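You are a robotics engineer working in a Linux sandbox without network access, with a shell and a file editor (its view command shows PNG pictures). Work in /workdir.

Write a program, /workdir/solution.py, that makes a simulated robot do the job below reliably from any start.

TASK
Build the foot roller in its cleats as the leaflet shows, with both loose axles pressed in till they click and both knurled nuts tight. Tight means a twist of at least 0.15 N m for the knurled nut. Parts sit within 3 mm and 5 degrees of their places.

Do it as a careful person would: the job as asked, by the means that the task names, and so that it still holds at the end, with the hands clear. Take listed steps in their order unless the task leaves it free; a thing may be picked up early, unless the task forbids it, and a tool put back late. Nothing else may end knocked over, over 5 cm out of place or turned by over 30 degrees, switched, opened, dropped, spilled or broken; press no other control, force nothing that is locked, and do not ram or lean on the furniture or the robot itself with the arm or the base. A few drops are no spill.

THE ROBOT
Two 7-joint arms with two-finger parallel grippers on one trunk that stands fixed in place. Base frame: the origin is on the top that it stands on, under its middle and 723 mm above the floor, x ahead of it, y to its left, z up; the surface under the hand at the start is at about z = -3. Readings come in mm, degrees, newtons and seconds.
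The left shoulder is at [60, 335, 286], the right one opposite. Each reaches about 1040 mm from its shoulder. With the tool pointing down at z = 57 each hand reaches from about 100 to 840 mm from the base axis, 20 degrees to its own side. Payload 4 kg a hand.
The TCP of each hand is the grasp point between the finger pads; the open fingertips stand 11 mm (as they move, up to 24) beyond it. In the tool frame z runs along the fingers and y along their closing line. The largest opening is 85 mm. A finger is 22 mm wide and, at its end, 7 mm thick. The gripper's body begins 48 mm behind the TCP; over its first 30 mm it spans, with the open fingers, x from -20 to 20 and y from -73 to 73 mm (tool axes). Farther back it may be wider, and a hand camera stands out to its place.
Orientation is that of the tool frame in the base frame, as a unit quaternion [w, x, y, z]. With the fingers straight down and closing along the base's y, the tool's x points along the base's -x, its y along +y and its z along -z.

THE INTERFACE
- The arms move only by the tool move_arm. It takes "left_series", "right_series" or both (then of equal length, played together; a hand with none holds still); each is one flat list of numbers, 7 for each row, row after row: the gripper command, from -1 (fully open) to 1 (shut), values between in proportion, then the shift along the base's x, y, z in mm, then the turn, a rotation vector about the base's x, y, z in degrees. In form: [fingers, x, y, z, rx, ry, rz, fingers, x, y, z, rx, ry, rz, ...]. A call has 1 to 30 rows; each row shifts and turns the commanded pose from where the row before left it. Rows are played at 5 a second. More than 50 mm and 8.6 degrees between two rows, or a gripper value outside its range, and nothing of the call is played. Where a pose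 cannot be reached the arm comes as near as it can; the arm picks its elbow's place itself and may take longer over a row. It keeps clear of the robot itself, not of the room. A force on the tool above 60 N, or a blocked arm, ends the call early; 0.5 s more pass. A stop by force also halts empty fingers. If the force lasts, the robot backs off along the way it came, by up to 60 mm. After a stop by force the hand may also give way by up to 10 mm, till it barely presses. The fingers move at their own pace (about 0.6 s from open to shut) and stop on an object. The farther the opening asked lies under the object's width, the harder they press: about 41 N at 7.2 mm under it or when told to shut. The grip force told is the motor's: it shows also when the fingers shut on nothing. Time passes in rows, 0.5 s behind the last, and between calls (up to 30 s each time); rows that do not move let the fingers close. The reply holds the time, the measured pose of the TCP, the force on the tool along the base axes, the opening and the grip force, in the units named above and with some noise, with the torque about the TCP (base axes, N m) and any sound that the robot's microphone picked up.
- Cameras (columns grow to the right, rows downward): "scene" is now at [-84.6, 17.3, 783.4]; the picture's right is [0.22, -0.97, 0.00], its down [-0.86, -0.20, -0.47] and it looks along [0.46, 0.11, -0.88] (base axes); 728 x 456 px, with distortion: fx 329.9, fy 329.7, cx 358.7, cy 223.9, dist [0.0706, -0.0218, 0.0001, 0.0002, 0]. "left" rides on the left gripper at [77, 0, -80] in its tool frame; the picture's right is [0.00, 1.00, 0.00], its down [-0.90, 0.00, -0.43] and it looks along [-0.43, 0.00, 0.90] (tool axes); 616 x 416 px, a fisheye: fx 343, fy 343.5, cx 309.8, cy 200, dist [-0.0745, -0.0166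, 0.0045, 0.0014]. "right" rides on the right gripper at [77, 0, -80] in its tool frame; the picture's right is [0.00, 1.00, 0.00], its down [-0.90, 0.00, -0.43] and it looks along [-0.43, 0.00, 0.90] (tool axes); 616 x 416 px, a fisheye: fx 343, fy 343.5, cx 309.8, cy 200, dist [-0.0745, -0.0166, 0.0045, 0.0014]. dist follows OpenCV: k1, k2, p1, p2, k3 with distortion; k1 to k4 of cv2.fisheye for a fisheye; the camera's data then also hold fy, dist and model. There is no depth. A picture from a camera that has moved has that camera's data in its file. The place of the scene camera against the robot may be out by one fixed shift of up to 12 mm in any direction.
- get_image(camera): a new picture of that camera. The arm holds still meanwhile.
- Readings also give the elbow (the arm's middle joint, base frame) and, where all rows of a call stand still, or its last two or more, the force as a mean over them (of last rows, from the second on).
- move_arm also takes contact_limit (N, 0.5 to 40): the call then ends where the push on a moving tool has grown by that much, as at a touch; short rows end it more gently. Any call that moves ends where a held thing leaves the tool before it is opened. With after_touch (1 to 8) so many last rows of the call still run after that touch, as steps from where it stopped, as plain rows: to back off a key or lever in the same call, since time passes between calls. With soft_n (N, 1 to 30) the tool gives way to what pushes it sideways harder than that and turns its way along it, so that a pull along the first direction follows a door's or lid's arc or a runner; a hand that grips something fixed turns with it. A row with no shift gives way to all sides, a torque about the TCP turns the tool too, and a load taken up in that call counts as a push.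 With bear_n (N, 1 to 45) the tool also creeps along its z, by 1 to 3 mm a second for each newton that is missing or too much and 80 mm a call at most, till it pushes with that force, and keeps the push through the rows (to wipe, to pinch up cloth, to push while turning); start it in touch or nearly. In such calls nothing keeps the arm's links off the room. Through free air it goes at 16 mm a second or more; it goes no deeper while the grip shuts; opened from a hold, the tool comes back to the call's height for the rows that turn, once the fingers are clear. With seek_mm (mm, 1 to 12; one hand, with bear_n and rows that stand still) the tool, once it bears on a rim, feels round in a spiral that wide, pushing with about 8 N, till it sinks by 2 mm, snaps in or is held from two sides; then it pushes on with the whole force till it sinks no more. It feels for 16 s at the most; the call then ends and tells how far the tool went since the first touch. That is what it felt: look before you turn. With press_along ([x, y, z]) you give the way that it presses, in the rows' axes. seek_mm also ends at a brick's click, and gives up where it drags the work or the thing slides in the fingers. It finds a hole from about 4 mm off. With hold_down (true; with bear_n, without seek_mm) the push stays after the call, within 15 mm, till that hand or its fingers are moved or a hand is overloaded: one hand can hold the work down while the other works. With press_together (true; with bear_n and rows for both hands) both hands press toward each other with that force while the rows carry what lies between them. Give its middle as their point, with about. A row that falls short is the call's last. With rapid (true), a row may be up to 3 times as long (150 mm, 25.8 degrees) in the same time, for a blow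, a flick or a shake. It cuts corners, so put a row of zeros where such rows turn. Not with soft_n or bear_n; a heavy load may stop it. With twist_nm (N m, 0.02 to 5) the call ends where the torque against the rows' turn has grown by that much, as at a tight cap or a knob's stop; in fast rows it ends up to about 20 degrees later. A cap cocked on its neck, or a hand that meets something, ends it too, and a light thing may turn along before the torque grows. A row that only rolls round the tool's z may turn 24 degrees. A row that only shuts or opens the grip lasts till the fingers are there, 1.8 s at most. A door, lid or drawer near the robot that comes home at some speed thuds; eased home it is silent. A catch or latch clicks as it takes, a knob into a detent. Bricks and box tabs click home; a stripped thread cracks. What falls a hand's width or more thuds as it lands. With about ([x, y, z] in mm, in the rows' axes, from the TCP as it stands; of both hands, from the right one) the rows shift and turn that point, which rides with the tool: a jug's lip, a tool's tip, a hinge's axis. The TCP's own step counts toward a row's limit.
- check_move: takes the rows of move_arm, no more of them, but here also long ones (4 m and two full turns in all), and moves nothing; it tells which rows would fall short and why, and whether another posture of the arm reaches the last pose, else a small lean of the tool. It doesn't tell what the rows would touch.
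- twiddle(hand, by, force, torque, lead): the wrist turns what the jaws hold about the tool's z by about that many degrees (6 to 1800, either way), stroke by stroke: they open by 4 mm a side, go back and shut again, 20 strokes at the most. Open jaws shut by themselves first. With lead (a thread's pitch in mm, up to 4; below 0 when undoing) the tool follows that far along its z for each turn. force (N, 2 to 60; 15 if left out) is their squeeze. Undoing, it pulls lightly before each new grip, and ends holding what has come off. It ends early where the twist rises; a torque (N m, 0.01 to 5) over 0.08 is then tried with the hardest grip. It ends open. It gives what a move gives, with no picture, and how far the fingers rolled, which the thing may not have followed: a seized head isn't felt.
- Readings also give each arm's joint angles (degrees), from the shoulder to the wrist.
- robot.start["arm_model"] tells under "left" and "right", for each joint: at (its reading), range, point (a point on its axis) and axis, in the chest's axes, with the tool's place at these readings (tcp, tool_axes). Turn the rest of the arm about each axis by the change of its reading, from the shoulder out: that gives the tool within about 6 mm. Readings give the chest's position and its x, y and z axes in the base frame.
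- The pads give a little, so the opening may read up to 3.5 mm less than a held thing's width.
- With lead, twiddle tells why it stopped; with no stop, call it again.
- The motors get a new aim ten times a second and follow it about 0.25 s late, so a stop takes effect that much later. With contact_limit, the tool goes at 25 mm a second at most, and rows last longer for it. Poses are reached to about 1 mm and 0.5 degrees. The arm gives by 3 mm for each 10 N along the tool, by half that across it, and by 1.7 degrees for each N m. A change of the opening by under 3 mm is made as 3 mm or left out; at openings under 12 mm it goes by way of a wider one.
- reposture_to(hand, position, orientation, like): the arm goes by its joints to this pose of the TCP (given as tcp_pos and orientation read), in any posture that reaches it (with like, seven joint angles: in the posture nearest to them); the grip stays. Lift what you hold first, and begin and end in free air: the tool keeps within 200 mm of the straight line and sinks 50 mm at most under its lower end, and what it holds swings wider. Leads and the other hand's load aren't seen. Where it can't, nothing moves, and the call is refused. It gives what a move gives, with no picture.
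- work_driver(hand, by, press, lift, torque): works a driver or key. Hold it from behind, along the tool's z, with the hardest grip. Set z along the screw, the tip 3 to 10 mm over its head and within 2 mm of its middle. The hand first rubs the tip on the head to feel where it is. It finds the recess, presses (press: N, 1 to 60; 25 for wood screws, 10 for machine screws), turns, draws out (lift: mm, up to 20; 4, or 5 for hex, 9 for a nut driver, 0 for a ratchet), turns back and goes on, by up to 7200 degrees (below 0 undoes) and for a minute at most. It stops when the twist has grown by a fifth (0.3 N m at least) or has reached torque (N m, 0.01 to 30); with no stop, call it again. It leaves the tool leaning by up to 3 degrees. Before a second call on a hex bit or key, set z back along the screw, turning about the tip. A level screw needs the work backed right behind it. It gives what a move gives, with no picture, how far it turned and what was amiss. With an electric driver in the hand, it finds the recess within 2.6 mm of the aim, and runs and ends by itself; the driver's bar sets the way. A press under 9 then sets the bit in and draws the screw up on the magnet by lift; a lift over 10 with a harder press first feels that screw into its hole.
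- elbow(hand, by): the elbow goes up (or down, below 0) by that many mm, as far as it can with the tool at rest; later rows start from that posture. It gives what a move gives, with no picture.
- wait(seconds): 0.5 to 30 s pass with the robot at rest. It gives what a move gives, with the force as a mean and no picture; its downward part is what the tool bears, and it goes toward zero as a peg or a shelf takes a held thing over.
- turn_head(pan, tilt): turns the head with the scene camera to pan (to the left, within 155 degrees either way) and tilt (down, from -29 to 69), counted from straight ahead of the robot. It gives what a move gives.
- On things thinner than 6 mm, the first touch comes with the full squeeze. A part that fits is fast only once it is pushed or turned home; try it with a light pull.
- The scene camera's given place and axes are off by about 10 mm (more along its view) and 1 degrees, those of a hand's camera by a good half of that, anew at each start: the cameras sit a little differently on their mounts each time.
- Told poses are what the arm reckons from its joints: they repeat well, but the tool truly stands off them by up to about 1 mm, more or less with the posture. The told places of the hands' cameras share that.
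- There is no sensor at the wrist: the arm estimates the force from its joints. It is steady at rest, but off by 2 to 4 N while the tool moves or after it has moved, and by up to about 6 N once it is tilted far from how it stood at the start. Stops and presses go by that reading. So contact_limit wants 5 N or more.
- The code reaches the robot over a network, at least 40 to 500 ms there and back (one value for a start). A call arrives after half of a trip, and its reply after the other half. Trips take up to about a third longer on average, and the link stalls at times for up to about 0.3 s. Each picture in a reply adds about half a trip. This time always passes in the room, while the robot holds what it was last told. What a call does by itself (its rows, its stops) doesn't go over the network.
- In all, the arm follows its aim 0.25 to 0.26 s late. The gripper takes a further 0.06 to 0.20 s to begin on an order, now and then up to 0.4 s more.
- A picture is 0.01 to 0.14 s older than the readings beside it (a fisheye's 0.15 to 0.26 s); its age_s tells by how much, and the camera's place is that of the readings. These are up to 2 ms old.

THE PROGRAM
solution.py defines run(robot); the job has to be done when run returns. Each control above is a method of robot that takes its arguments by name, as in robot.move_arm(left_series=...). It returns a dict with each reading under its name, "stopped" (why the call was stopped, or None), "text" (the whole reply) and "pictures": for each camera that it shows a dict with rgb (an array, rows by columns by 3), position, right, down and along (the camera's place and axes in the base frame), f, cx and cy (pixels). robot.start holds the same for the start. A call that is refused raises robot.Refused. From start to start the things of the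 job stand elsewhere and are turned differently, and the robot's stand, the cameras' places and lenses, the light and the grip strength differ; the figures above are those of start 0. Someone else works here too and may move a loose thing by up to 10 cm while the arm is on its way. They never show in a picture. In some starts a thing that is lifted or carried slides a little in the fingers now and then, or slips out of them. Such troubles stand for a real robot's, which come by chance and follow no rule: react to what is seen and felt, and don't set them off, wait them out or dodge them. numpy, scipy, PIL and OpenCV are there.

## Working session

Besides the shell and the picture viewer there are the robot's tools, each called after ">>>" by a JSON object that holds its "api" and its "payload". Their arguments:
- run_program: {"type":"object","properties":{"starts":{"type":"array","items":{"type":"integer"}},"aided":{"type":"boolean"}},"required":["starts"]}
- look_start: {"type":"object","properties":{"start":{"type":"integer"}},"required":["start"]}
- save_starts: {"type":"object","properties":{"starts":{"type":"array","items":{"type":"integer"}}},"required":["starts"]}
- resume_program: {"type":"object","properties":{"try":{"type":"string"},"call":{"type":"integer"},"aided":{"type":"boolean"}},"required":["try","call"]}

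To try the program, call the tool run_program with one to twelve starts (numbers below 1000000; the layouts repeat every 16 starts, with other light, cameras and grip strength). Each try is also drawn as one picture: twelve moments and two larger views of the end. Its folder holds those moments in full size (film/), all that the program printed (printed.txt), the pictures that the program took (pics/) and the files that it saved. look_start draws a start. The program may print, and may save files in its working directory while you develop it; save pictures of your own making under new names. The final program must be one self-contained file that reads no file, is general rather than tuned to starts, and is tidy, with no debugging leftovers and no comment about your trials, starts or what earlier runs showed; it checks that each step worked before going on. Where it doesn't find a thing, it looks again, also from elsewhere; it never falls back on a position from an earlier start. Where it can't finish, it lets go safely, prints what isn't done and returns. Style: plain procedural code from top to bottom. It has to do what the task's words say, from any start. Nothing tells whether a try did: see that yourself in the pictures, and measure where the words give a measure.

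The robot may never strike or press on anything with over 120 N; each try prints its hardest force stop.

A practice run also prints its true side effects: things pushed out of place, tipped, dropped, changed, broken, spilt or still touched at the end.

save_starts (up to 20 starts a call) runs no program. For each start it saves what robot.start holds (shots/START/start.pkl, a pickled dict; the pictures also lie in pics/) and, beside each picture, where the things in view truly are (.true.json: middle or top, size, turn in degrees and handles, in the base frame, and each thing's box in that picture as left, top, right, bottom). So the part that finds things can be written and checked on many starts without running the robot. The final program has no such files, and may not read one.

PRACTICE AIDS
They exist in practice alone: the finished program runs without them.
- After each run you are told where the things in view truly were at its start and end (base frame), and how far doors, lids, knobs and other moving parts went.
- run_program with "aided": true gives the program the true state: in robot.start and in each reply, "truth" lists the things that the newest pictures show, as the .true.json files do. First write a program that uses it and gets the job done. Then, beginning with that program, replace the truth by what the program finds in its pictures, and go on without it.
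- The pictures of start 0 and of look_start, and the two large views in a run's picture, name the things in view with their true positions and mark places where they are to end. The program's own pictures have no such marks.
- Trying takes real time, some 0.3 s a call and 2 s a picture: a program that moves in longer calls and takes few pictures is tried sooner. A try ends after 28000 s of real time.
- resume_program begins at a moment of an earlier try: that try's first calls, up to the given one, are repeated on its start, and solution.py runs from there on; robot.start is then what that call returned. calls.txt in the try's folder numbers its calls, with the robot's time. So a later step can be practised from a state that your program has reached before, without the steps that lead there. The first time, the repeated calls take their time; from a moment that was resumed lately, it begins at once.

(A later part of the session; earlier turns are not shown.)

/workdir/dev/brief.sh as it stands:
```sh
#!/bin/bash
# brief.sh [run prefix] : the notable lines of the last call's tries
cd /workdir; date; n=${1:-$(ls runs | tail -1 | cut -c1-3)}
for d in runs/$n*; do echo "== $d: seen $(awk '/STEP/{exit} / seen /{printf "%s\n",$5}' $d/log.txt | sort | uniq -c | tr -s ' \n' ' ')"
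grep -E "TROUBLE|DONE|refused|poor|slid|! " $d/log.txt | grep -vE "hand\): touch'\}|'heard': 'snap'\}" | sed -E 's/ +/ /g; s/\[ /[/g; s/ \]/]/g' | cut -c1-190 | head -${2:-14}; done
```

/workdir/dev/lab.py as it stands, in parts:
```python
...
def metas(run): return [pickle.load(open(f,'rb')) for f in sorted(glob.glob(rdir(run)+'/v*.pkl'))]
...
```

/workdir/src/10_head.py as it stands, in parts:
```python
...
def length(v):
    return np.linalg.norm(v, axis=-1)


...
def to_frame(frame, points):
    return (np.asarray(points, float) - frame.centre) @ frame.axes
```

>>> {"api": "run_program", "payload": {"starts": [1,2,3,4], "aided": true}}

```text
start 1: the program ran to its end; ended at 1127 s after 576 calls; force stops 0; side effects: none; picture: runs/018_start1/film.png
truly, at the start (base frame, mm): fluted roller middle [314.0, 356.0, 26.0], turned -112.0 degrees; fluted roller middle [173.0, 486.0, 16.0], turned 174.0 degrees; fluted roller middle [383.0, 449.0, 26.0], turned -102.0 degrees; fluted roller middle [315.0, 430.0, 26.0], turned 38.0 degrees; fluted roller middle [444.0, 350.0, 26.0], turned -139.0 degrees; fluted roller middle [319.0, 292.0, 26.0], turned 87.0 degrees; fluted roller middle [432.0, 272.0, 26.0], turned 52.0 degrees; fluted roller middle [372.0, 378.0, 26.0], turned -100.0 degrees; grooved roller middle [265.0, -213.0, 31.0], turned -170.0 degrees; grooved roller middle [197.0, -53.0, 31.0], turned -39.0 degrees; grooved roller middle [169.0, -297.0, 31.0], turned 12.0 degrees; grooved roller middle [227.0, -446.0, 16.0], turned -172.0 degrees; grooved roller middle [384.0, -387.0, 31.0], turned 97.0 degrees; grooved roller middle [294.0, -321.0, 31.0], turned 37.0 degrees; drilled cheek middle [273.0, 176.0, 21.0],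 turned -1.0 degrees; wooden axle middle [409.0, -200.0, 81.0], turned -91.0 degrees
truly, at the end (base frame, mm): fluted roller middle [298.0, 72.0, 123.0], turned -49.0 degrees; fluted roller middle [246.0, 72.0, 96.0], turned -102.0 degrees; fluted roller middle [298.0, 71.0, 96.0], turned 37.0 degrees; fluted roller middle [246.0, 72.0, 69.0], turned -149.0 degrees; fluted roller middle [298.0, 71.0, 42.0], turned 86.0 degrees; fluted roller middle [246.0, 72.0, 42.0], turned 49.0 degrees; fluted roller middle [297.0, 72.0, 69.0], turned -105.0 degrees; grooved roller middle [194.0, 72.0, 47.0], turned -178.0 degrees; grooved roller middle [350.0, 71.0, 47.0], turned -36.0 degrees; grooved roller middle [349.0, 72.0, 118.0], turned 41.0 degrees; grooved roller middle [194.0, 73.0, 118.0], turned -73.0 degrees; grooved roller middle [194.0, 73.0, 83.0], turned 100.0 degrees; grooved roller middle [350.0, 71.0, 83.0], turned 32.0 degrees; drilled cheek middle [272.0, 72.0, 144.0], turned -1.0 degrees; wooden axle middle [298.0, 72.0, 86.0], turned -91.0 degrees; wooden axle middle [246.0, 72.0, 86.0], turned -91.0 degrees

start 2: the program ran to its end; ended at 822 s after 424 calls; force stops 0; side effects: none; picture: runs/018_start2/film.png
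truly, at the start (base frame, mm): fluted roller middle [314.0, 451.0, 19.0], turned 123.0 degrees; fluted roller middle [389.0, 380.0, 19.0], turned 131.0 degrees; fluted roller middle [253.0, 5.0, 19.0], turned 120.0 degrees; fluted roller middle [515.0, 364.0, 19.0], turned -12.0 degrees; fluted roller middle [476.0, 468.0, 9.0], turned 176.0 degrees; fluted roller middle [504.0, 225.0, 19.0], turned -93.0 degrees; fluted roller middle [439.0, 231.0, 19.0], turned 94.0 degrees; fluted roller middle [345.0, -26.0, 19.0], turned 1.0 degrees; grooved roller middle [145.0, -257.0, 24.0], turned -151.0 degrees; grooved roller middle [135.0, -20.0, 9.0], turned 91.0 degrees; grooved roller middle [169.0, -109.0, 24.0], turned 67.0 degrees; grooved roller middle [307.0, -333.0, 24.0], turned 99.0 degrees; grooved roller middle [304.0, -217.0, 24.0], turned 9.0 degrees; grooved roller middle [286.0, -397.0, 24.0], turned -159.0 degrees; drilled cheek middle [338.0, 174.0, 14.0], turned -9.0 degrees; wooden axle middle [415.0, -217.0, 74.0], turned -99.0 degrees
truly, at the end (base frame, mm): fluted roller middle [346.0, 67.0, 116.0], turned 128.0 degrees; fluted roller middle [346.0, 66.0, 89.0], turned 134.0 degrees; fluted roller middle [346.0, 66.0, 35.0], turned 167.0 degrees; fluted roller middle [295.0, 74.0, 89.0], turned -12.0 degrees; fluted roller middle [295.0, 74.0, 62.0], turned -95.0 degrees; fluted roller middle [346.0, 66.0, 62.0], turned 91.0 degrees; fluted roller middle [295.0, 74.0, 35.0], turned -2.0 degrees; grooved roller middle [397.0, 57.0, 111.0], turned 178.0 degrees; grooved roller middle [397.0, 57.0, 75.0], turned -99.0 degrees; grooved roller middle [243.0, 83.0, 75.0], turned 66.0 degrees; grooved roller middle [244.0, 83.0, 40.0], turned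 98.0 degrees; grooved roller middle [397.0, 57.0, 40.0], turned 9.0 degrees; grooved roller middle [243.0, 83.0, 111.0], turned -160.0 degrees; drilled cheek middle [320.0, 70.0, 137.0], turned -10.0 degrees; wooden axle middle [346.0, 66.0, 78.0], turned -100.0 degrees; wooden axle middle [295.0, 75.0, 78.0], turned -99.0 degrees

start 3: the program ran to its end; ended at 788 s after 424 calls; force stops 0; side effects: none; picture: runs/018_start3/film.png
truly, at the start (base frame, mm): fluted roller middle [253.0, 487.0, 4.0], turned 30.0 degrees; fluted roller middle [280.0, 350.0, 17.0], turned -94.0 degrees; fluted roller middle [407.0, 200.0, 17.0], turned -157.0 degrees; fluted roller middle [482.0, 468.0, 4.0], turned -104.0 degrees; fluted roller middle [350.0, 368.0, 17.0], turned 52.0 degrees; fluted roller middle [401.0, 284.0, 17.0], turned -71.0 degrees; fluted roller middle [402.0, 444.0, 17.0], turned -122.0 degrees; fluted roller middle [484.0, 277.0, 17.0], turned 90.0 degrees; grooved roller middle [208.0, -259.0, 21.0], turned 79.0 degrees; grooved roller middle [192.0, -77.0, 21.0], turned -51.0 degrees; grooved roller middle [135.0, -219.0, 7.0], turned 123.0 degrees; grooved roller middle [315.0, -179.0, 21.0], turned 4.0 degrees; grooved roller middle [190.0, 9.0, 21.0], turned 128.0 degrees; grooved roller middle [289.0, -346.0, 21.0], turned 143.0 degrees; drilled cheek middle [360.0, -13.0, 12.0], turned -28.0 degrees; wooden axle middle [429.0, -170.0, 69.0], turned -94.0 degrees
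truly, at the end (base frame, mm): fluted roller middle [290.0, 97.0, 109.0], turned 0.0 degrees; fluted roller middle [290.0, 97.0, 57.0], turned -93.0 degrees; fluted roller middle [339.0, 94.0, 32.0], turned -153.0 degrees; fluted roller middle [340.0, 94.0, 109.0], turned -28.0 degrees; fluted roller middle [339.0, 94.0, 83.0], turned 52.0 degrees; fluted roller middle [290.0, 98.0, 32.0], turned -77.0 degrees; fluted roller middle [290.0, 98.0, 83.0], turned -122.0 degrees; fluted roller middle [340.0, 94.0, 57.0], turned 96.0 degrees; grooved roller middle [241.0, 100.0, 104.0], turned 109.0 degrees; grooved roller middle [240.0, 100.0, 36.0], turned -48.0 degrees; grooved roller middle [389.0, 91.0, 104.0], turned 9.0 degrees; grooved roller middle [388.0, 91.0, 70.0], turned 2.0 degrees; grooved roller middle [389.0, 91.0, 36.0], turned 130.0 degrees; grooved roller middle [241.0, 100.0, 70.0], turned 139.0 degrees; drilled cheek middle [315.0, 96.0, 129.0], turned -4.0 degrees; wooden axle middle [339.0, 94.0, 73.0], turned -64.0 degrees

start 4: the program ran to its end; ended at 844 s after 453 calls; force stops 0; side effects: none; picture: runs/018_start4/film.png
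truly, at the start (base frame, mm): fluted roller middle [381.0, 512.0, 3.0], turned 99.0 degrees; fluted roller middle [295.0, 384.0, 17.0], turned -98.0 degrees; fluted roller middle [219.0, 60.0, 17.0], turned 43.0 degrees; fluted roller middle [438.0, 435.0, 17.0], turned 102.0 degrees; fluted roller middle [481.0, 307.0, 17.0], turned -69.0 degrees; fluted roller middle [404.0, 308.0, 17.0], turned 53.0 degrees; fluted roller middle [469.0, 376.0, 17.0], turned 84.0 degrees; fluted roller middle [559.0, 427.0, 7.0], turned -97.0 degrees; grooved roller middle [216.0, -92.0, 21.0], turned 132.0 degrees; grooved roller middle [220.0, -295.0, 21.0], turned -17.0 degrees; grooved roller middle [142.0, -244.0, 21.0], turned -137.0 degrees; grooved roller middle [310.0, -14.0, 21.0], turned 51.0 degrees; grooved roller middle [428.0, -356.0, 8.0], turned -126.0 degrees; grooved roller middle [280.0, -340.0, 13.0], turned -80.0 degrees; drilled cheek middle [324.0, 229.0, 11.0], turned -8.0 degrees; wooden axle middle [404.0, -137.0, 68.0], turned -98.0 degrees
truly, at the end (base frame, mm): fluted roller middle [286.0, 136.0, 82.0], turned 158.0 degrees; fluted roller middle [335.0, 128.0, 31.0], turned 26.0 degrees; fluted roller middle [334.0, 128.0, 82.0], turned 98.0 degrees; fluted roller middle [335.0, 127.0, 57.0], turned -67.0 degrees; fluted roller middle [286.0, 135.0, 31.0], turned 53.0 degrees; fluted roller middle [287.0, 135.0, 57.0], turned 88.0 degrees; grooved roller middle [238.0, 142.0, 36.0], turned 138.0 degrees; grooved roller middle [383.0, 121.0, 103.0], turned -18.0 degrees; grooved roller middle [238.0, 142.0, 69.0], turned -103.0 degrees; grooved roller middle [382.0, 120.0, 36.0], turned 51.0 degrees; grooved roller middle [383.0, 121.0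, 69.0], turned -115.0 degrees; grooved roller middle [239.0, 143.0, 103.0], turned -159.0 degrees; drilled cheek middle [311.0, 132.0, 127.0], turned -9.0 degrees; wooden axle middle [335.0, 128.0, 72.0], turned -69.0 degrees; wooden axle middle [286.0, 135.0, 72.0], turned -99.0 degrees; knurled nut middle [383.0, 121.0, 153.0], turned 71.0 degrees
```

```bash
cd /workdir && dev/brief.sh;  ls -l --time-style=full-iso runs/018_start?/v001.pkl | cut -c30-
```

```text
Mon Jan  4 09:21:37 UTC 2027
== runs/018_start1: seen  2 axle 1 cheek 8 fluted 6 grooved 2 nut 
[468 c241 v55] ! {'stopped': 'stopped (left hand): the held thing left the tool', 'stopped (left hand)': 'the held thing left the tool'}
[468 c241 v55] TROUBLE the left arm was stopped (stopped (left hand): the held thing left the tool; the commanded pose is now the measured one)
[942 c487 v104] refused left [-54.5 25.4 1.9 132. -17.8 40.8 -17.2] [-6.28 21.96 0. 136.07 -27.59 38.31 151.17]
[993 c506 v106] ! {'stopped': 'stopped (right hand): the held thing left the tool', 'heard': 'thud', 'stopped (right hand)': 'the held thing left the tool'}
[993 c506 v106] TROUBLE the right arm was stopped (stopped (right hand): the held thing left the tool; the commanded pose is now the measured one)
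[1127 c575 v123] DONE real 1431
== runs/018_start2: seen  2 axle 1 cheek 8 fluted 6 grooved 2 nut 
[822 c424 v91] DONE real 1184
== runs/018_start3: seen  2 axle 1 cheek 8 fluted 6 grooved 2 nut 
[788 c424 v89] DONE real 1047
== runs/018_start4: seen  2 axle 1 cheek 8 fluted 6 grooved 2 nut 
[844 c453 v93] DONE real 1058
 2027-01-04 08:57:23.961520848 +0000 runs/018_start1/v001.pkl
 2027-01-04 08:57:20.655765394 +0000 runs/018_start2/v001.pkl
 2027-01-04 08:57:29.608190727 +0000 runs/018_start3/v001.pkl
 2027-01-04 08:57:24.006014550 +0000 runs/018_start4/v001.pkl
```

```bash
cd /workdir && cat > dev/slides.py <<'E'
exec(open('dev/lab.py').read())
for d in sorted(glob.glob('runs/'+sys.argv[1]+'*')):
    r=os.path.basename(d); M=metas(r); o=[]
    for a,b in zip(M,M[1:]):
        if a['tag'][:2]=='A ' and b['tag'][:2]=='B ' and a['truth']:
            def near(m):
                t=min(m['truth'],key=lambda t:length(m['tool'].centre+20*m['tool'].axes[:,2]-t['centre'])); return to_frame(m['tool'],t['centre']),t['tilt']
            (pa,ta),(pb,tb)=near(a),near(b)
            if length(pb)<60 and (length(pa-pb)>1.5 or abs(ta-tb)>1): print(r,a['n'],a['tag'],pa.round(1),(pb-pa).round(1),ta,tb)
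E
python3 dev/slides.py 018; for s in 1 2 3 4; do echo $s $(grep -c "off the mark" runs/018_start$s/log.txt); grep -A99 "STEP 17" runs/018_start$s/log.txt | grep -E "shift| at |seen" | sed -E 's/ +/ /g; s/\[ /[/g; s/ \]/]/g' | cut -c1-150; done; grep -h "off the" runs/018*/log.txt | head -5; grep -h hover runs/018*/log.txt | awk '{for(i=1;i<=NF;i++) if($i=="match") print $6,$(i+1)}' | sort -k2 -n | head -12 | tr '\n' ' '; cat > /tmp/p.py <<'E'
import re,collections
T=collections.Counter(); S=collections.Counter(); N=collections.Counter(); lt=lc=0
for l in open('runs/018_start3/trace.txt'):
    p=l.split(); t=float(p[3]); T[p[4]]+=t-lt; lt=t; N[p[4]]+=1
    if p[1]!='None': S[p[4]]+=float(p[1])-lc; lc=float(p[1])
print(T,S,N)
E
python3 /tmp/p.py
```

```text
018_start1 74 A grooved [-0.6 -0.4 22.3] [-0.4  0.2 -1.9] 0 0
018_start1 83 A grooved [-0.2 -0.4 22.7] [-1.4  0.5  0.2] 0 0
018_start2 38 A fluted [-1.5  0.9 19.7] [ 0.1 -1.2 -1. ] 0 0
018_start3 32 A fluted [-0.3 -0.3 19.1] [0.  1.2 1.1] 0 0
018_start3 44 A fluted [-1.   0.  18.7] [-0.1 -1.6 -0.1] 0 0
1 4
[916 c473 v102] at [-0.12 -0.14 6.81] F [1.1, -2.1, 1.0] T [0.46, 0.25, -0.14] w 27.5
[919 c475 v102] shift nut tilt 41.05 to [276.59 264.44 40.74] 59.32 -21.05
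[1055 c546 v118] seen nut [458.53 133.53 27.51] match 0.54 grow -0.84 hue 0.26 tilt 87.39 [-0.06 -1. -0.05] [-0.58 -0.63 -0.88]
[1055 c546 v118] shift nut tilt 87.39 to [400.24 181. 39.78] 59.32 -42.39
[1124 c573 v123] at [0.27 1.08 7.37] F [0.5, 0.0, 1.5] T [-0.06, 0.13, 0.12] w 27.5
2 3
[792 c409 v88] at [0.43 0.42 8.38] F [0.7, -1.5, 1.6] T [0.29, 0.26, 0.08] w 27.6
[819 c422 v91] at [0.24 0.33 7.98] F [1.4, -1.0, 0.5] T [0.35, 0.14, 0.2] w 27.6
3 3
[723 c392 v84] at [-0.3 0.09 6.2] F [0.9, 0.8, 0.2] T [-0.07, 0.34, 0.24] w 26.5
[725 c394 v84] shift nut tilt 24.51 to [461.49 291.41 29.96] 295.99 -44.51
[786 c422 v89] at [0.22 0.41 6.48] F [0.7, 1.2, 0.2] T [-0.08, -0.07, -0.11] w 26.5
4 2
[813 c436 v90] at [0.05 0.72 8.17] F [0.4, -0.1, 2.6] T [0.17, -0.06, 0.02] w 26.1
[841 c451 v93] at [-0.1 0.67 8.4] F [-0.9, 1.1, 1.9] T [0.07, -0.07, 0.03] w 26.1
[179 c97 v27]    off the mark [ -0.7   -0.9  -21.81] [-0.11  0.34  0.11]
[213 c114 v30]    off the mark [ -1.2   -1.2  -20.61] [-0.11  0.34  0.  ]
[267 c141 v36]    off the mark [ 0.19  0.05 -1.61] [0.   0.11 0.12]
[995 c507 v106]    off the mark [-1.51  1.48 -2.48] [0.15 0.52 0.12]
[182 c99 v27]    off the mark [ -0.4  -1.2 -24.3] [-0.37 -0.31  0.  ]
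axle 0.54 axle 0.55 axle 0.55 axle 0.55 axle 0.55 axle 0.55 fluted 0.55 axle 0.56 axle 0.56 fluted 0.56 grooved 0.61 fluted 0.62 Counter({'move_arm': 633.0, 'reposture_to': 333.0, 'get_image': 81.0}) Counter({'move_arm': 407.40000000000026, 'reposture_to': 380.89999999999975}) Counter({'move_arm': 221, 'reposture_to': 114, 'get_image': 89})
```

```bash
cd /workdir && ls && wc -l src/* && cat dev/build.sh && cat dev/conf.json && cat dev/devtools.py
```

```text
__pycache__
dev
lst.py
pics
runs
shots
solution.py
src
start0
v
  117 src/10_head.py
   77 src/20_pictures.py
  409 src/30_motion.py
   43 src/40_mat.py
   88 src/45_calib.py
  265 src/50_parts.py
  110 src/55_survey.py
  222 src/60_grasp.py
  193 src/70_build.py
 1524 total
#!/bin/bash
# build.sh [run stub] : development build with logging
cd /workdir
cat src/10_head.py dev/devtools.py $(ls src/[2-9]*.py) $1 > solution.py; python3 -m py_compile solution.py
{"no_screw":1}
import pickle, time, os, json  # DEV
_DEV = Record(n=0, calls=0, t=time.time(), conf={}, done=0)  # DEV
class Counted:  # DEV
    def __init__(self, robot): self._r = robot  # DEV
    def __getattr__(self, name):  # DEV
        f = getattr(self._r, name)  # DEV
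        if name in ("start", "Refused"): return f  # DEV
        def call(**k):  # DEV
            r = f(**k); _DEV.calls += 1; _DEV.truth = r.get("truth")  # DEV
            h = k.get("hand") or ("left" if "left_series" in k else "right")  # DEV
            print(_DEV.calls, r.get("clock"), "real", round(time.time() - _DEV.t), name, {a: b for a, b in k.items() if not isinstance(b, list)}, h, *[r.get(h + x) for x in ("_tcp_pos", "_wrist_force", "_torque", "_grip_width", "_joint angles")], r.get("stopped"), file=open("trace.txt", "a"))  # DEV
            return r  # DEV
        return call  # DEV
def state(): return {k: x for k, x in vars(job).items() if k not in ("robot", "now", "views")}  # DEV
def log(r):  # DEV
    extra = {k: v for k, v in r.items() if not k.startswith(("left_", "right_", "chest", "head", "stopped in")) and "joints allow" not in k and k not in ("text", "clock", "pictures", "truth") and v}  # DEV
    if extra: say("      !", {k: v.split("; the commanded")[0].replace("the force on the tool changed by as much as was asked", "touch") if isinstance(v, str) else v for k, v in extra.items()})  # DEV
def keep(v):  # DEV
    _DEV.n += 1; v.n = _DEV.n  # DEV
    pickle.dump({k: x for k, x in vars(v).items() if k in ("centre", "axes", "camera", "opening", "tool", "n")} | {"tag": getattr(_DEV, "tag", ""), "clock": job.now["clock"], "truth": _DEV.truth, "job": state()}, open(f"v{_DEV.n:03d}.pkl", "wb"))  # DEV
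def say(*a):  # DEV
    with np.printoptions(precision=2, suppress=True, linewidth=200): print(f"[{job.now['clock']:.0f} c{_DEV.calls} v{_DEV.n}]", *[round(float(x), 2) if isinstance(x, (float, np.floating)) else x for x in a], file=open('log.txt', 'a'))  # DEV
def full(hand, home):  # DEV
    say("   at", tool(hand).centre - home.centre, "F", job.now[hand + "_wrist_force"], "T", job.now[hand + "_torque"], "w", width(hand))  # DEV
    print(_DEV.calls, job.now["text"], file=open("texts.txt", "a"))  # DEV
def checkpoint(name):  # DEV
    pickle.dump(state(), open(f"c{_DEV.calls}.pkl", "wb"))  # DEV
    if name == "step":  # DEV
        say("STEP", 19 - len(job.steps), job.steps[0].kind, job.steps[0].place, job.steps[0].level, "real", round(time.time() - _DEV.t))  # DEV
        _DEV.done += 1  # DEV
        if _DEV.done >= _DEV.conf.get("steps", 99): del job.steps[1:]  # DEV
def resumed():  # DEV
    _DEV.conf = conf = json.load(open("/workdir/dev/conf.json"))  # DEV
    if job.now["clock"] < 1: return False  # DEV
    saved = pickle.load(open("/workdir/runs/" + conf["state"], "rb")); _DEV.calls = conf.get("call") or int(conf["state"].split("/c")[-1][:-4])  # DEV
    vars(job).update(saved.get("job", saved)); note(job.robot.wait(seconds=0.5))  # DEV
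    if conf.get("exec"): exec(open("/workdir/dev/" + conf["exec"]).read(), globals())  # DEV
    return True  # DEV
```

```bash
cd /workdir && cat src/10_head.py src/20_pictures.py
```

```text
"""Builds the foot roller in its cleats, in the order of the leaflet.

Lengths are in mm and angles in degrees, in the base frame unless told otherwise.
"""
from itertools import islice
from types import SimpleNamespace as Record

import cv2
import numpy as np
from scipy import ndimage
from scipy.optimize import least_squares
from scipy.spatial.transform import Rotation

UP = np.array([0.0, 0.0, 1.0])

# The robot.
SIDE = {"left": 1, "right": -1}
OTHER = {"left": "right", "right": "left"}
UPPER_ARM, FOREARM, HAND = 420.8, 314.3, 309.5
FULL_OPENING = 85.2
PALM = 47.0  # how far the gripper's body begins behind the TCP
CAMERA_PLACE = np.array([77.0, 0.0, -80.0])  # in the tool frame

# The kit's proportions. The real sizes are these times job.scale, which is measured.
SIZES = {"fluted": (34, 27), "grooved": (35.4, 36), "nut": (25.6, 22), "axle": (12, 137),
         "cheek": (216, 48, 16)}
BORES = {"fluted": 14.5, "grooved": 14, "cheek": 13}
TAPERS = {"axle": (1.7, 5)}  # by how much the ends narrow, and over what length
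ROW = np.array([-1.5, -0.5, 0.5, 1.5]) * 52  # the axles' places along a cheek
MAT_THICKNESS, HOLE_DEPTH, STUD_HEIGHT = 14, 12, 134
THREAD_PITCH = 1.25
STROKE = 288.0  # how far the wrist turns a nut in one grip
TIGHT = 0.35  # N m; well over what is asked for, since the arm only estimates the twist
GRIP_DEPTH = {"axle": 65, "fluted": 17, "grooved": 19, "cheek": 12, "nut": 14}
UPRIGHT = (20, 20, 0.3, 0.01, 0.01, 10)  # how far a standing part may shift and turn in a fit
CELL = 2.0  # the mesh of the maps that parts are sought in

# What the program has found out so far; run() fills it.
job = Record()


class Trouble(Exception):
    """A step did not work."""


# ------------------------------------------------------------------ geometry

def unit(v):
    v = np.asarray(v, float)
    return v / np.maximum(np.linalg.norm(v, axis=-1, keepdims=True), 1e-12)


def length(v):
    return np.linalg.norm(v, axis=-1)


def wrap(angle, period=360.0):
    return (angle + period / 2) % period - period / 2


def heading(v):
    return np.degrees(np.arctan2(v[1], v[0]))


def angle_between(a, b):
    return np.degrees(np.arccos(np.clip(unit(a) @ unit(b), -1, 1)))


def about_z(angle):
    c, s = np.cos(np.radians(angle)), np.sin(np.radians(angle))
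    return np.array([[c, -s, 0], [s, c, 0], [0, 0, 1]])


def about_y(angle):
    c, s = np.cos(np.radians(angle)), np.sin(np.radians(angle))
    return np.array([[c, 0, s], [0, 1, 0], [-s, 0, c]])


def turn_matrix(vector):
    return Rotation.from_rotvec(vector, degrees=True).as_matrix()


def turn_vector(matrix):
    return Rotation.from_matrix(matrix).as_rotvec(degrees=True)


def tool_axes(yaw, pitch=0.0):
    """Fingers down, then pitched about the closing line; pitch above 0 lowers the camera."""
    return about_z(yaw) @ about_y(180 - pitch)


def across(axis):
    """Two unit vectors square to the axis and to each other."""
    first = unit(np.cross(axis, np.eye(3)[np.argmin(np.abs(axis))]))
    return first, np.cross(axis, first)


def ring(axis, count):
    """Unit vectors spread evenly round the axis."""
    first, second = across(axis)
    angles = np.arange(count) * 2 * np.pi / count
    return np.outer(np.cos(angles), first) + np.outer(np.sin(angles), second)


def grid(xs, ys, z=0.0):
    x, y = np.meshgrid(xs, ys, indexing="ij")
    return np.stack([x, y, np.full(x.shape, float(z))], axis=-1)


def from_frame(frame, points):
    return frame.centre + np.asarray(points, float) @ frame.axes.T


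def to_frame(frame, points):
    return (np.asarray(points, float) - frame.centre) @ frame.axes


# ------------------------------------------------------------------ pictures

def lens_radius(lens, angle):
    """How far from the picture's middle, in focal lengths, a ray at this angle lands."""
    k = lens["dist"]
    if lens["model"] == "fisheye":
        t = np.minimum(angle, 1.5)
        return t * (1 + k[0] * t**2 + k[1] * t**4 + k[2] * t**6 + k[3] * t**8)
    t = np.tan(np.minimum(angle, 1.05))
    return t * (1 + k[0] * t**2 + k[1] * t**4 + k[4] * t**6)


def project(view, points):
    c = to_frame(view, points)
    off = np.hypot(c[..., 0], c[..., 1]) + 1e-9
    lens = view.lens
    gain = lens_radius(lens, np.arctan2(off, c[..., 2])) / off
    return np.stack([lens["cx"] + lens["f"] * gain * c[..., 0],
                     lens["cy"] + lens["fy"] * gain * c[..., 1]], axis=-1)


def rays(view, pixels):
    lens = view.lens
    flat = (np.asarray(pixels, float) - [lens["cx"], lens["cy"]]) / [lens["f"], lens["fy"]]
    table = np.linspace(0, 1.5, 1000)
    angle = np.interp(length(flat), lens_radius(lens, table), table)[..., None]
    return np.concatenate([unit(flat) * np.sin(angle), np.cos(angle)], axis=-1) @ view.axes.T


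def on_level(view, pixels, z):
    """Where the rays of these pixels meet the level z."""
    ray = rays(view, pixels)
    return view.centre + ray * ((z - view.centre[2]) / ray[..., 2])[..., None]


def sample(image, pixels):
    """The image's values between its pixels; 0 outside it."""
    return ndimage.map_coordinates(image, [pixels[..., 1], pixels[..., 0]], order=1)


def in_sight(view, pixels):
    """Which pixels of a hand camera's picture show the room, not the fingers or the lens's rim."""
    column, row = pixels[..., 0] - view.lens["cx"], pixels[..., 1] - view.lens["cy"]
    column, row = np.abs(column) / view.lens["f"], row / view.lens["fy"]
    rows, columns = view.red.shape
    inside = (pixels > 3).all(axis=-1) & (pixels < [columns - 4, rows - 12]).all(axis=-1)
    return inside & (np.hypot(column, row) < 0.93) & ((row < 0.11) | (column < view.opening / 300))


def make_view(picture):
    """A picture with its camera's pose and the measures of colour that the rest works on.

    Mat and table have about the same ratio of red to blue, in light and in shade; wood and
    brass have a far higher one. "warmth" is the logarithm of that ratio against the ground's,
    "tint" the red in excess of it, which blends evenly across a blurred edge.
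    """
    rgb = cv2.GaussianBlur(picture["rgb"].astype(np.float32), (0, 0), 0.7) + 8
    red, green, blue = cv2.split(rgb)
    ratio = np.log(red / blue)
    counts, edges = np.histogram(ratio[green > 0.6 * np.median(green)], 100, (-1, 1))
    ground = edges[np.argmax(ndimage.gaussian_filter1d(counts.astype(float), 3))] + 0.01
    axes = np.array([picture["right"], picture["down"], picture["along"]], float).T
    return Record(centre=np.array(picture["position"], float),
                  axes=Rotation.from_matrix(axes).as_matrix(),
                  lens={k: picture[k] for k in ("f", "fy", "cx", "cy", "dist", "model")},
                  red=red, green=green, warmth=ratio - np.float32(ground),
                  tint=red - blue * np.float32(np.exp(ground)),
                  greenness=np.log(green) - np.log(red * blue) / 2)


def largest_patch(mask):
    labels, count = ndimage.label(mask)
    if count == 0:
        return mask
    return labels == 1 + np.argmax(np.bincount(labels.ravel())[1:])
```

```bash
cd /workdir && cat src/30_motion.py
```

```text
# ------------------------------------------------------------------ room to move

def box(centre, axes, half):
    return Record(centre=np.asarray(centre, float), axes=axes, half=np.asarray(half, float))


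def cylinder(centre, axis, radius, height):
    """Like a box, but half holds two numbers: the radius and half the height."""
    return box(centre, np.column_stack([*across(axis), axis]), [radius, height / 2])


def post(foot, radius, height):
    return cylinder(np.asarray(foot) + UP * height / 2, UP, radius, height)


def distance(solid, points):
    """How far the points lie outside a box or cylinder; below 0 inside it."""
    local = np.abs(to_frame(solid, points))
    if len(solid.half) == 2:
        local = np.stack([length(local[..., :2]), local[..., 2]], axis=-1)
    beyond = local - solid.half
    return length(np.maximum(beyond, 0)) + np.minimum(beyond.max(axis=-1), 0)


def gap(balls, solids):
    """The least room between balls (rows of x, y, z, radius) and solids."""
    return min((np.min(distance(s, balls[:, :3]) - balls[:, 3]) for s in solids), default=1e3)


def fingertips(opening):
    """How far the fingertips stand beyond the TCP; they swing on links of 57 mm."""
    return np.sqrt(57**2 - (opening / 2 - 5.5) ** 2) - 32.7


def finger_balls(pose, opening):
    """Balls that fill out the fingers as they go from this opening to 14 mm less."""
    inner, tip = opening / 2, fingertips(max(opening - 14, 0))
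    outline = [(inner + 3.5, tip - 3, 3.5, 8), (inner + 6.5, tip - 11, 6.5, 6),
               (inner + 6.5, tip - 20, 6.5, 6), (inner + 6.5, tip - 30, 6.5, 6),
               (inner + 8, tip - 46, 8, 8), (inner + 22, tip - 49, 9, 8),
               (inner / 2 + 46, -48, 10, 8), (64, -72, 10, 9), (25, -60, 14, 8)]
    balls = np.array([(x * wide, side * y, z, radius) for y, z, radius, wide in outline
                      for x in (-1, 0, 1) for side in (-1, 1)])
    return np.column_stack([from_frame(pose, balls[:, :3]), balls[:, 3]])


def body_balls(pose):
    """Balls that fill out the gripper's body, its camera and the wrist behind them."""
    balls = np.array([(0, 0, -72, 25), (0, 0, -105, 40), (0, 0, -140, 40), (-42, 0, -95, 21),
                      (-42, 0, -118, 21), (84, 0, -100, 23), (55, 0, -112, 12),
                      (60, 25, -155, 32), (60, -25, -155, 32), (0, 0, -185, 44),
                      (0, 0, -230, 44), (0, 0, -270, 48)], float)
    return np.column_stack([from_frame(pose, balls[:, :3]), balls[:, 3]])


def part_balls(part):
    """Balls that fill out a part."""
    if part.kind == "cheek":
        radius = part.half[2]
        local = grid(np.linspace(-1, 1, 16), [-1, 0, 1]).reshape(-1, 3) * (part.half - radius)
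    else:
        radius = 5.0
        local = np.vstack([(part.half[0] - radius) * ring(UP, 8) + level * (part.half[1] - radius) * UP
                           for level in np.linspace(-1, 1, 2 + int(part.half[1] / 7))])
    return np.column_stack([from_frame(part, local), np.full(len(local), radius)])


def carried(pose, held):
    """The part that is held so in the tool frame, in the base frame."""
    return Record(**{**vars(held), "centre": from_frame(pose, held.centre), "axes": pose.axes @ held.axes})


def in_hand(pose, part):
    """The part in the tool frame."""
    return Record(**{**vars(part), "centre": to_frame(pose, part.centre), "axes": pose.axes.T @ part.axes})


def shoulder(hand):
    return np.array([60.0, 330.0 * SIDE[hand], 285.8])


def arm_pose(hand, joints):
    """The tool's pose at these joint angles, with balls that fill out upper arm and forearm."""
    side = SIDE[hand]
    axes = about_z(-side * joints[0]) @ about_y(joints[1])
    elbow = shoulder(hand) + UPPER_ARM * axes[:, 2]
    axes = axes @ about_z(side * joints[2]) @ about_y(joints[3])
    wrist = elbow + FOREARM * axes[:, 2]
    axes = axes @ about_z(side * joints[4]) @ about_y(joints[5]) @ about_z(side * joints[6] + 180)
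    line = np.vstack([np.linspace(shoulder(hand), elbow, 8)[2:], np.linspace(elbow, wrist, 6)])
    return Record(centre=wrist + HAND * axes[:, 2], axes=axes,
                  balls=np.column_stack([line, np.full(len(line), 56.0)]))


def posture(hand, pose):
    """Joint angles that reach the pose with the elbow on top, clear of their limits, or None."""
    reach = pose.centre - HAND * pose.axes[:, 2] - shoulder(hand)
    cosine = (reach @ reach - UPPER_ARM**2 - FOREARM**2) / (2 * UPPER_ARM * FOREARM)
    bend = np.degrees(np.arccos(np.clip(cosine, -1, 1)))
    if not 18 < bend < 141 or length(reach[:2]) < 110 or abs(heading(reach)) > 110:
        return None
    lean = angle_between(reach, UP) - heading([UPPER_ARM + FOREARM * cosine,
                                               FOREARM * np.sqrt(1 - cosine**2)])
    rest = (about_z(heading(reach)) @ about_y(lean + bend)).T @ pose.axes @ about_z(180)
    swivel = wrap(heading(rest[:, 2]), 180)
    rest = about_z(-swivel) @ rest
    nod = heading([rest[2, 2], rest[0, 2]])
    roll = heading((about_y(-nod) @ rest)[:, 0])
    if abs(nod) > 112 or abs(roll) > 165 or (abs(nod) < 14 and abs(swivel) > 12):
        return None
    side = SIDE[hand]
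    return np.array([-side * heading(reach), lean, 0, bend, side * swivel, nod, side * roll])


def surroundings(hand):
    """The walls round the table, the leaflet, the head's column and the other arm."""
    mat = job.mat
    deep, wide = mat.half
    solids = [box(from_frame(mat, [0, side * (wide + 305), 0]), mat.axes, [2000, 100, 2000])
              for side in (-1, 1)]
    solids.append(box(from_frame(mat, [deep + 310, 0, 0]), mat.axes, [100, 2000, 2000]))
    solids += [job.leaflet, post([15, 0, 0], 65, 850), post(shoulder(OTHER[hand]) * [1, 1, 0], 52, 400)]
    other = arm_pose(OTHER[hand], joints_of(OTHER[hand]))
    line = [*other.balls[[0, 5, 11], :3], other.centre + 25 * other.axes[:, 2]]
    for start, end, radius in zip(line, line[1:], (56, 56, 90)):
        solids.append(cylinder((start + end) / 2, unit(end - start), radius, length(end - start) + 50))
    return solids


def arm_room(hand, joints, around):
    """The least room that arm and gripper's body have to the surroundings."""
    pose = arm_pose(hand, joints)
    body = body_balls(pose)
    return min(gap(np.vstack([pose.balls, body]), around),
               gap(body, [post(shoulder(hand) * [1, 1, 0], 52, 340)]))


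def hand_room(hand, pose, opening, solids):
    """The least room that the gripper, and what it carries, has to the solids."""
    balls = [finger_balls(pose, opening), body_balls(pose)]
    if job.held[hand] is not None:
        balls.append(part_balls(carried(pose, job.held[hand])))
    return gap(np.vstack(balls), solids)


def obstacles(but=None):
    """The table, the mat and all that stands on them."""
    mat = job.mat
    solids = [box([400, 0, job.table - 100], np.eye(3), [3000, 3000, 100]),
              box(mat.centre - 50 * UP, mat.axes, [*mat.half, 50]), job.leaflet]
    solids += [post(shoulder(hand) * [1, 1, 0], 50, 340) for hand in SIDE]
    return solids + job.fixed + job.sockets + [part for part in job.parts if part is not but]


# ------------------------------------------------------------------ moving

def tool(hand):
    w, x, y, z = job.now[hand + "_orientation"]
    return Record(centre=np.array(job.now[hand + "_tcp_pos"], float),
                  axes=Rotation.from_quat([x, y, z, w]).as_matrix())


def joints_of(hand):
    return np.array(job.now[hand + "_joint angles"], float)


def width(hand):
    return job.now[hand + "_grip_width"]


def shifted(pose, by):
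    return Record(centre=pose.centre + by, axes=pose.axes)


def turned(pose, angle):
    return Record(centre=pose.centre, axes=about_z(angle) @ pose.axes)


def at_height(pose, z):
    return shifted(pose, UP * (z - pose.centre[2]))


def note(reply):
    job.now = reply
    job.heard += str(reply.get("heard") or "")
    log(reply)  # DEV
    return reply


def play(hand, rows, **options):
    """Plays rows of shift and turn with the present grip. Returns why it stopped early, or None."""
    grip = 1 - 2 * job.opening[hand] / FULL_OPENING
    for first in range(0, len(rows), 30):
        series = [float(number) for row in rows[first:first + 30] for number in (grip, *row)]
        stopped = note(job.robot.move_arm(**{hand + "_series": series}, **options))["stopped"]
        if stopped:
            return stopped
    return None


def move(hand, goal, step=45.0, rest=0, **options):
    """Goes straight to the goal, easing in and out. Returns why it stopped early, or None."""
    start = job.aim[hand]
    way = np.concatenate([goal.centre - start.centre, turn_vector(goal.axes @ start.axes.T)])
    need = max(length(way[:3]) / step, length(way[3:]) / 8.0)
    shares = np.ones(max(int(np.ceil(need)), 1))
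    if need > 0.4 and step > 10:
        shares = np.array([0.4, *np.ones(max(int(np.ceil(need - 1.2)), 0)), 0.6, 0.2])
    stopped = play(hand, np.outer([*shares / shares.sum(), *[0] * rest], way), **options)
    if stopped and "contact_limit" in options:
        job.aim[hand] = shifted(goal, unit(way[:3]) * (unit(way[:3]) @ (tool(hand).centre - goal.centre)))
    else:
        job.aim[hand] = tool(hand) if stopped or "bear_n" in options else goal
    return stopped


def go(hand, goal):
    """A straight move through free air, made good once if it ends off the mark."""
    for tolerance in (1.6, 6):
        stopped = move(hand, goal)
        if stopped:
            raise Trouble(f"the {hand} hand was stopped ({stopped})")
        here = tool(hand)
        if max(length(here.centre - goal.centre), 2 * length(turn_vector(here.axes.T @ goal.axes))) < tolerance:
            return
        say("   off the mark", here.centre - goal.centre, turn_vector(here.axes.T @ goal.axes))  # DEV
        job.aim[hand] = here
    raise Trouble(f"the {hand} hand does not get where it was sent")


def set_fingers(hand, opening):
    job.opening[hand] = min(opening, FULL_OPENING)
    move(hand, job.aim[hand], rest=1)
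    return width(hand)


def swing(hand, goal, joints):
    """Goes by the joints to the goal, in the given posture. False if the robot refuses.

    The robot keeps to short ways and tilts a load only so far at a time, so it goes in stages.
    """
    way = np.linspace(joints_of(hand), joints, 25)
    stages, last = [], tool(hand)
    for between in way[1:-2]:
        pose = arm_pose(hand, between)
        if (length(pose.centre - last.centre) > 400
                or (job.held[hand] is not None and angle_between(pose.axes[2], last.axes[2]) > 42)):
            stages.append((pose, between))
            last = pose
    for pose, like in [*stages, (goal, joints)]:
        x, y, z, w = Rotation.from_matrix(pose.axes).as_quat().tolist()
        try:
            stopped = note(job.robot.reposture_to(hand=hand, position=pose.centre.tolist(),
                                                  orientation=[w, x, y, z], like=like.tolist()))["stopped"]
        except job.robot.Refused:
            say("   refused", hand, joints_of(hand), like)  # DEV
            return False
        job.aim[hand] = tool(hand) if stopped else pose
        if stopped:
            raise Trouble(f"the {hand} arm was stopped ({stopped})")
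    return True


def swing_is_clear(hand, start, end):
    """Whether arm, hand and load keep their distance on the way between two postures."""
    around, solids = surroundings(hand), obstacles()
    least = min(5, arm_room(hand, start, around) - 1)
    lowest = min(arm_pose(hand, joints).centre[2] for joints in (start, end)) - 40
    count = int(np.abs(end - start) @ [1, 1, 1, 1, 0.5, 0.5, 0.3] / 4) + 3
    for share in np.linspace(0, 1, count)[1:]:
        joints = start + share * (end - start)
        pose, margin = arm_pose(hand, joints), 8 + 15 * np.sin(np.pi * share)
        if (pose.centre[2] < lowest or arm_room(hand, joints, around) < least
                or hand_room(hand, pose, width(hand), solids + around) < margin):
            return False
    return True


def line_is_clear(hand, start, end, margin, elbow_room=5):
    """Whether the arm can follow a straight line, with this much room round hand and load."""
    around, solids = surroundings(hand), obstacles()
    shift, turn = end.centre - start.centre, turn_vector(end.axes @ start.axes.T)
    before = None
    for share in np.linspace(0, 1, int(length(shift) / 18 + length(turn) / 8) + 2)[1:]:
        pose = Record(centre=start.centre + share * shift, axes=turn_matrix(share * turn) @ start.axes)
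        joints = posture(hand, pose)
        if (joints is None or (before is not None and np.abs(joints - before).max() > 45)
                or arm_room(hand, joints, around) < elbow_room
                or hand_room(hand, pose, width(hand), solids + around) < margin):
            return False
        before = joints
    return True


def stations(hand):
    """Postures that an arm may pass through, lowest first. In the last it is out of the way."""
    side = SIDE[hand]
    roll = np.clip(joints_of(hand)[6], -120, 120)
    return [np.array([inward - side * job.mat.yaw, lean, 0, bend, 0, nod, roll])
            for inward, lean, bend, nod in ((20, 0, 103, 77), (45, 8, 92, 80), (15, -2, 88, 94),
                                            (12, -3, 55, 70))]


def swing_to(hand, goal, joints):
    """Swings to the goal, by way of a station if need be. False if no way is clear."""
    start = joints_of(hand)
    if swing_is_clear(hand, start, joints):
        return swing(hand, goal, joints)
    for station in stations(hand):
        for roll in (start[6] / 2 + joints[6] / 2, start[6], joints[6]):
            station[6] = roll
            if swing_is_clear(hand, start, station) and swing_is_clear(hand, station, joints):
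                return swing(hand, arm_pose(hand, station), station) and swing(hand, goal, joints)
    return False


def rise(hand, z):
    """Lifts the hand straight up toward the height z, as far as it can go."""
    start = job.aim[hand]
    for height in np.arange(z, start.centre[2] + 10, -30):
        if line_is_clear(hand, start, at_height(start, height), -2):
            return go(hand, at_height(start, height))


def park(hand):
    """Puts the arm up out of the other's way."""
    if job.parked[hand]:
        return
    joints = stations(hand)[-1]
    if not swing_to(hand, arm_pose(hand, joints), joints):
        rise(hand, 360)
        if not swing_to(hand, arm_pose(hand, joints), joints):
            raise Trouble(f"the {hand} arm has no clear way up")
    job.parked[hand] = True


def reaches(hand, pose):
    """Whether the arm can hold the tool at this pose, once the other arm is out of the way."""
    joints = posture(hand, pose)
    if joints is None:
        return False
    return arm_room(hand, joints, surroundings(hand)[:-3] + [post(shoulder(OTHER[hand]), 60, 470)]) > 10


def can_stand(hand, pose, opening, margin=10):
    return reaches(hand, pose) and hand_room(hand, pose, opening, obstacles()) > margin


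def travel(hand, goal):
    """Takes the hand through free air to the goal, over what is in the way.

    It goes straight only where the elbow, which then picks its own place, has room to spare.
    """
    park(OTHER[hand])
    job.parked[hand] = False
    joints = posture(hand, goal)
    if joints is None:
        raise Trouble(f"the {hand} hand cannot reach there")
    start, now = job.aim[hand], joints_of(hand)
    if (np.abs(joints - now)[[1, 3, 4, 5, 6]].max() < 35 and abs(now[2]) < 10
            and length(goal.centre - start.centre) < 220 and line_is_clear(hand, start, goal, 9, 50)):
        return go(hand, goal)
    for height in (0, 250, 330, 400):
        rise(hand, height)
        over = at_height(goal, max(height, goal.centre[2]))
        while over.centre[2] > goal.centre[2] and not (posture(hand, over) is not None
                                                       and line_is_clear(hand, over, goal, 4)):
            over = at_height(goal, max(over.centre[2] - 30, goal.centre[2]))
        if swing_to(hand, over, posture(hand, over)):
            return go(hand, goal) if over.centre[2] > goal.centre[2] else None
    raise Trouble(f"the {hand} hand has no clear way there")


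def look(camera):
    """A new picture, with a hand camera's pose set right once its mount is known."""
    view = make_view(job.robot.get_image(camera=camera)["pictures"][camera])
    view.camera = camera
    if camera in SIDE:
        view.opening = width(camera)
        view.tool = tool(camera)
    keep(view)  # DEV
    return remounted(view, job.mount[camera]) if camera in job.mount else view


def remounted(view, mount):
    """The view with its camera shifted (mount[:3]) and turned (mount[3:]) in its own axes."""
    return Record(**{**vars(view), "centre": from_frame(view, mount[:3]),
                     "axes": view.axes @ turn_matrix(mount[3:])})


def camera_pose(place, yaw, pitch):
    """The tool's pose that has the hand camera at this place."""
    axes = tool_axes(yaw, pitch)
    return Record(centre=place - axes @ CAMERA_PLACE, axes=axes)


def look_from(hand, poses):
    """A picture from the first of the poses that the hand can get to, or None."""
    for pose in poses:
        if can_stand(hand, pose, width(hand), 15):
            try:
                travel(hand, pose)
            except Trouble:
                continue
            move(hand, pose)
            return look(hand)
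    return None
```

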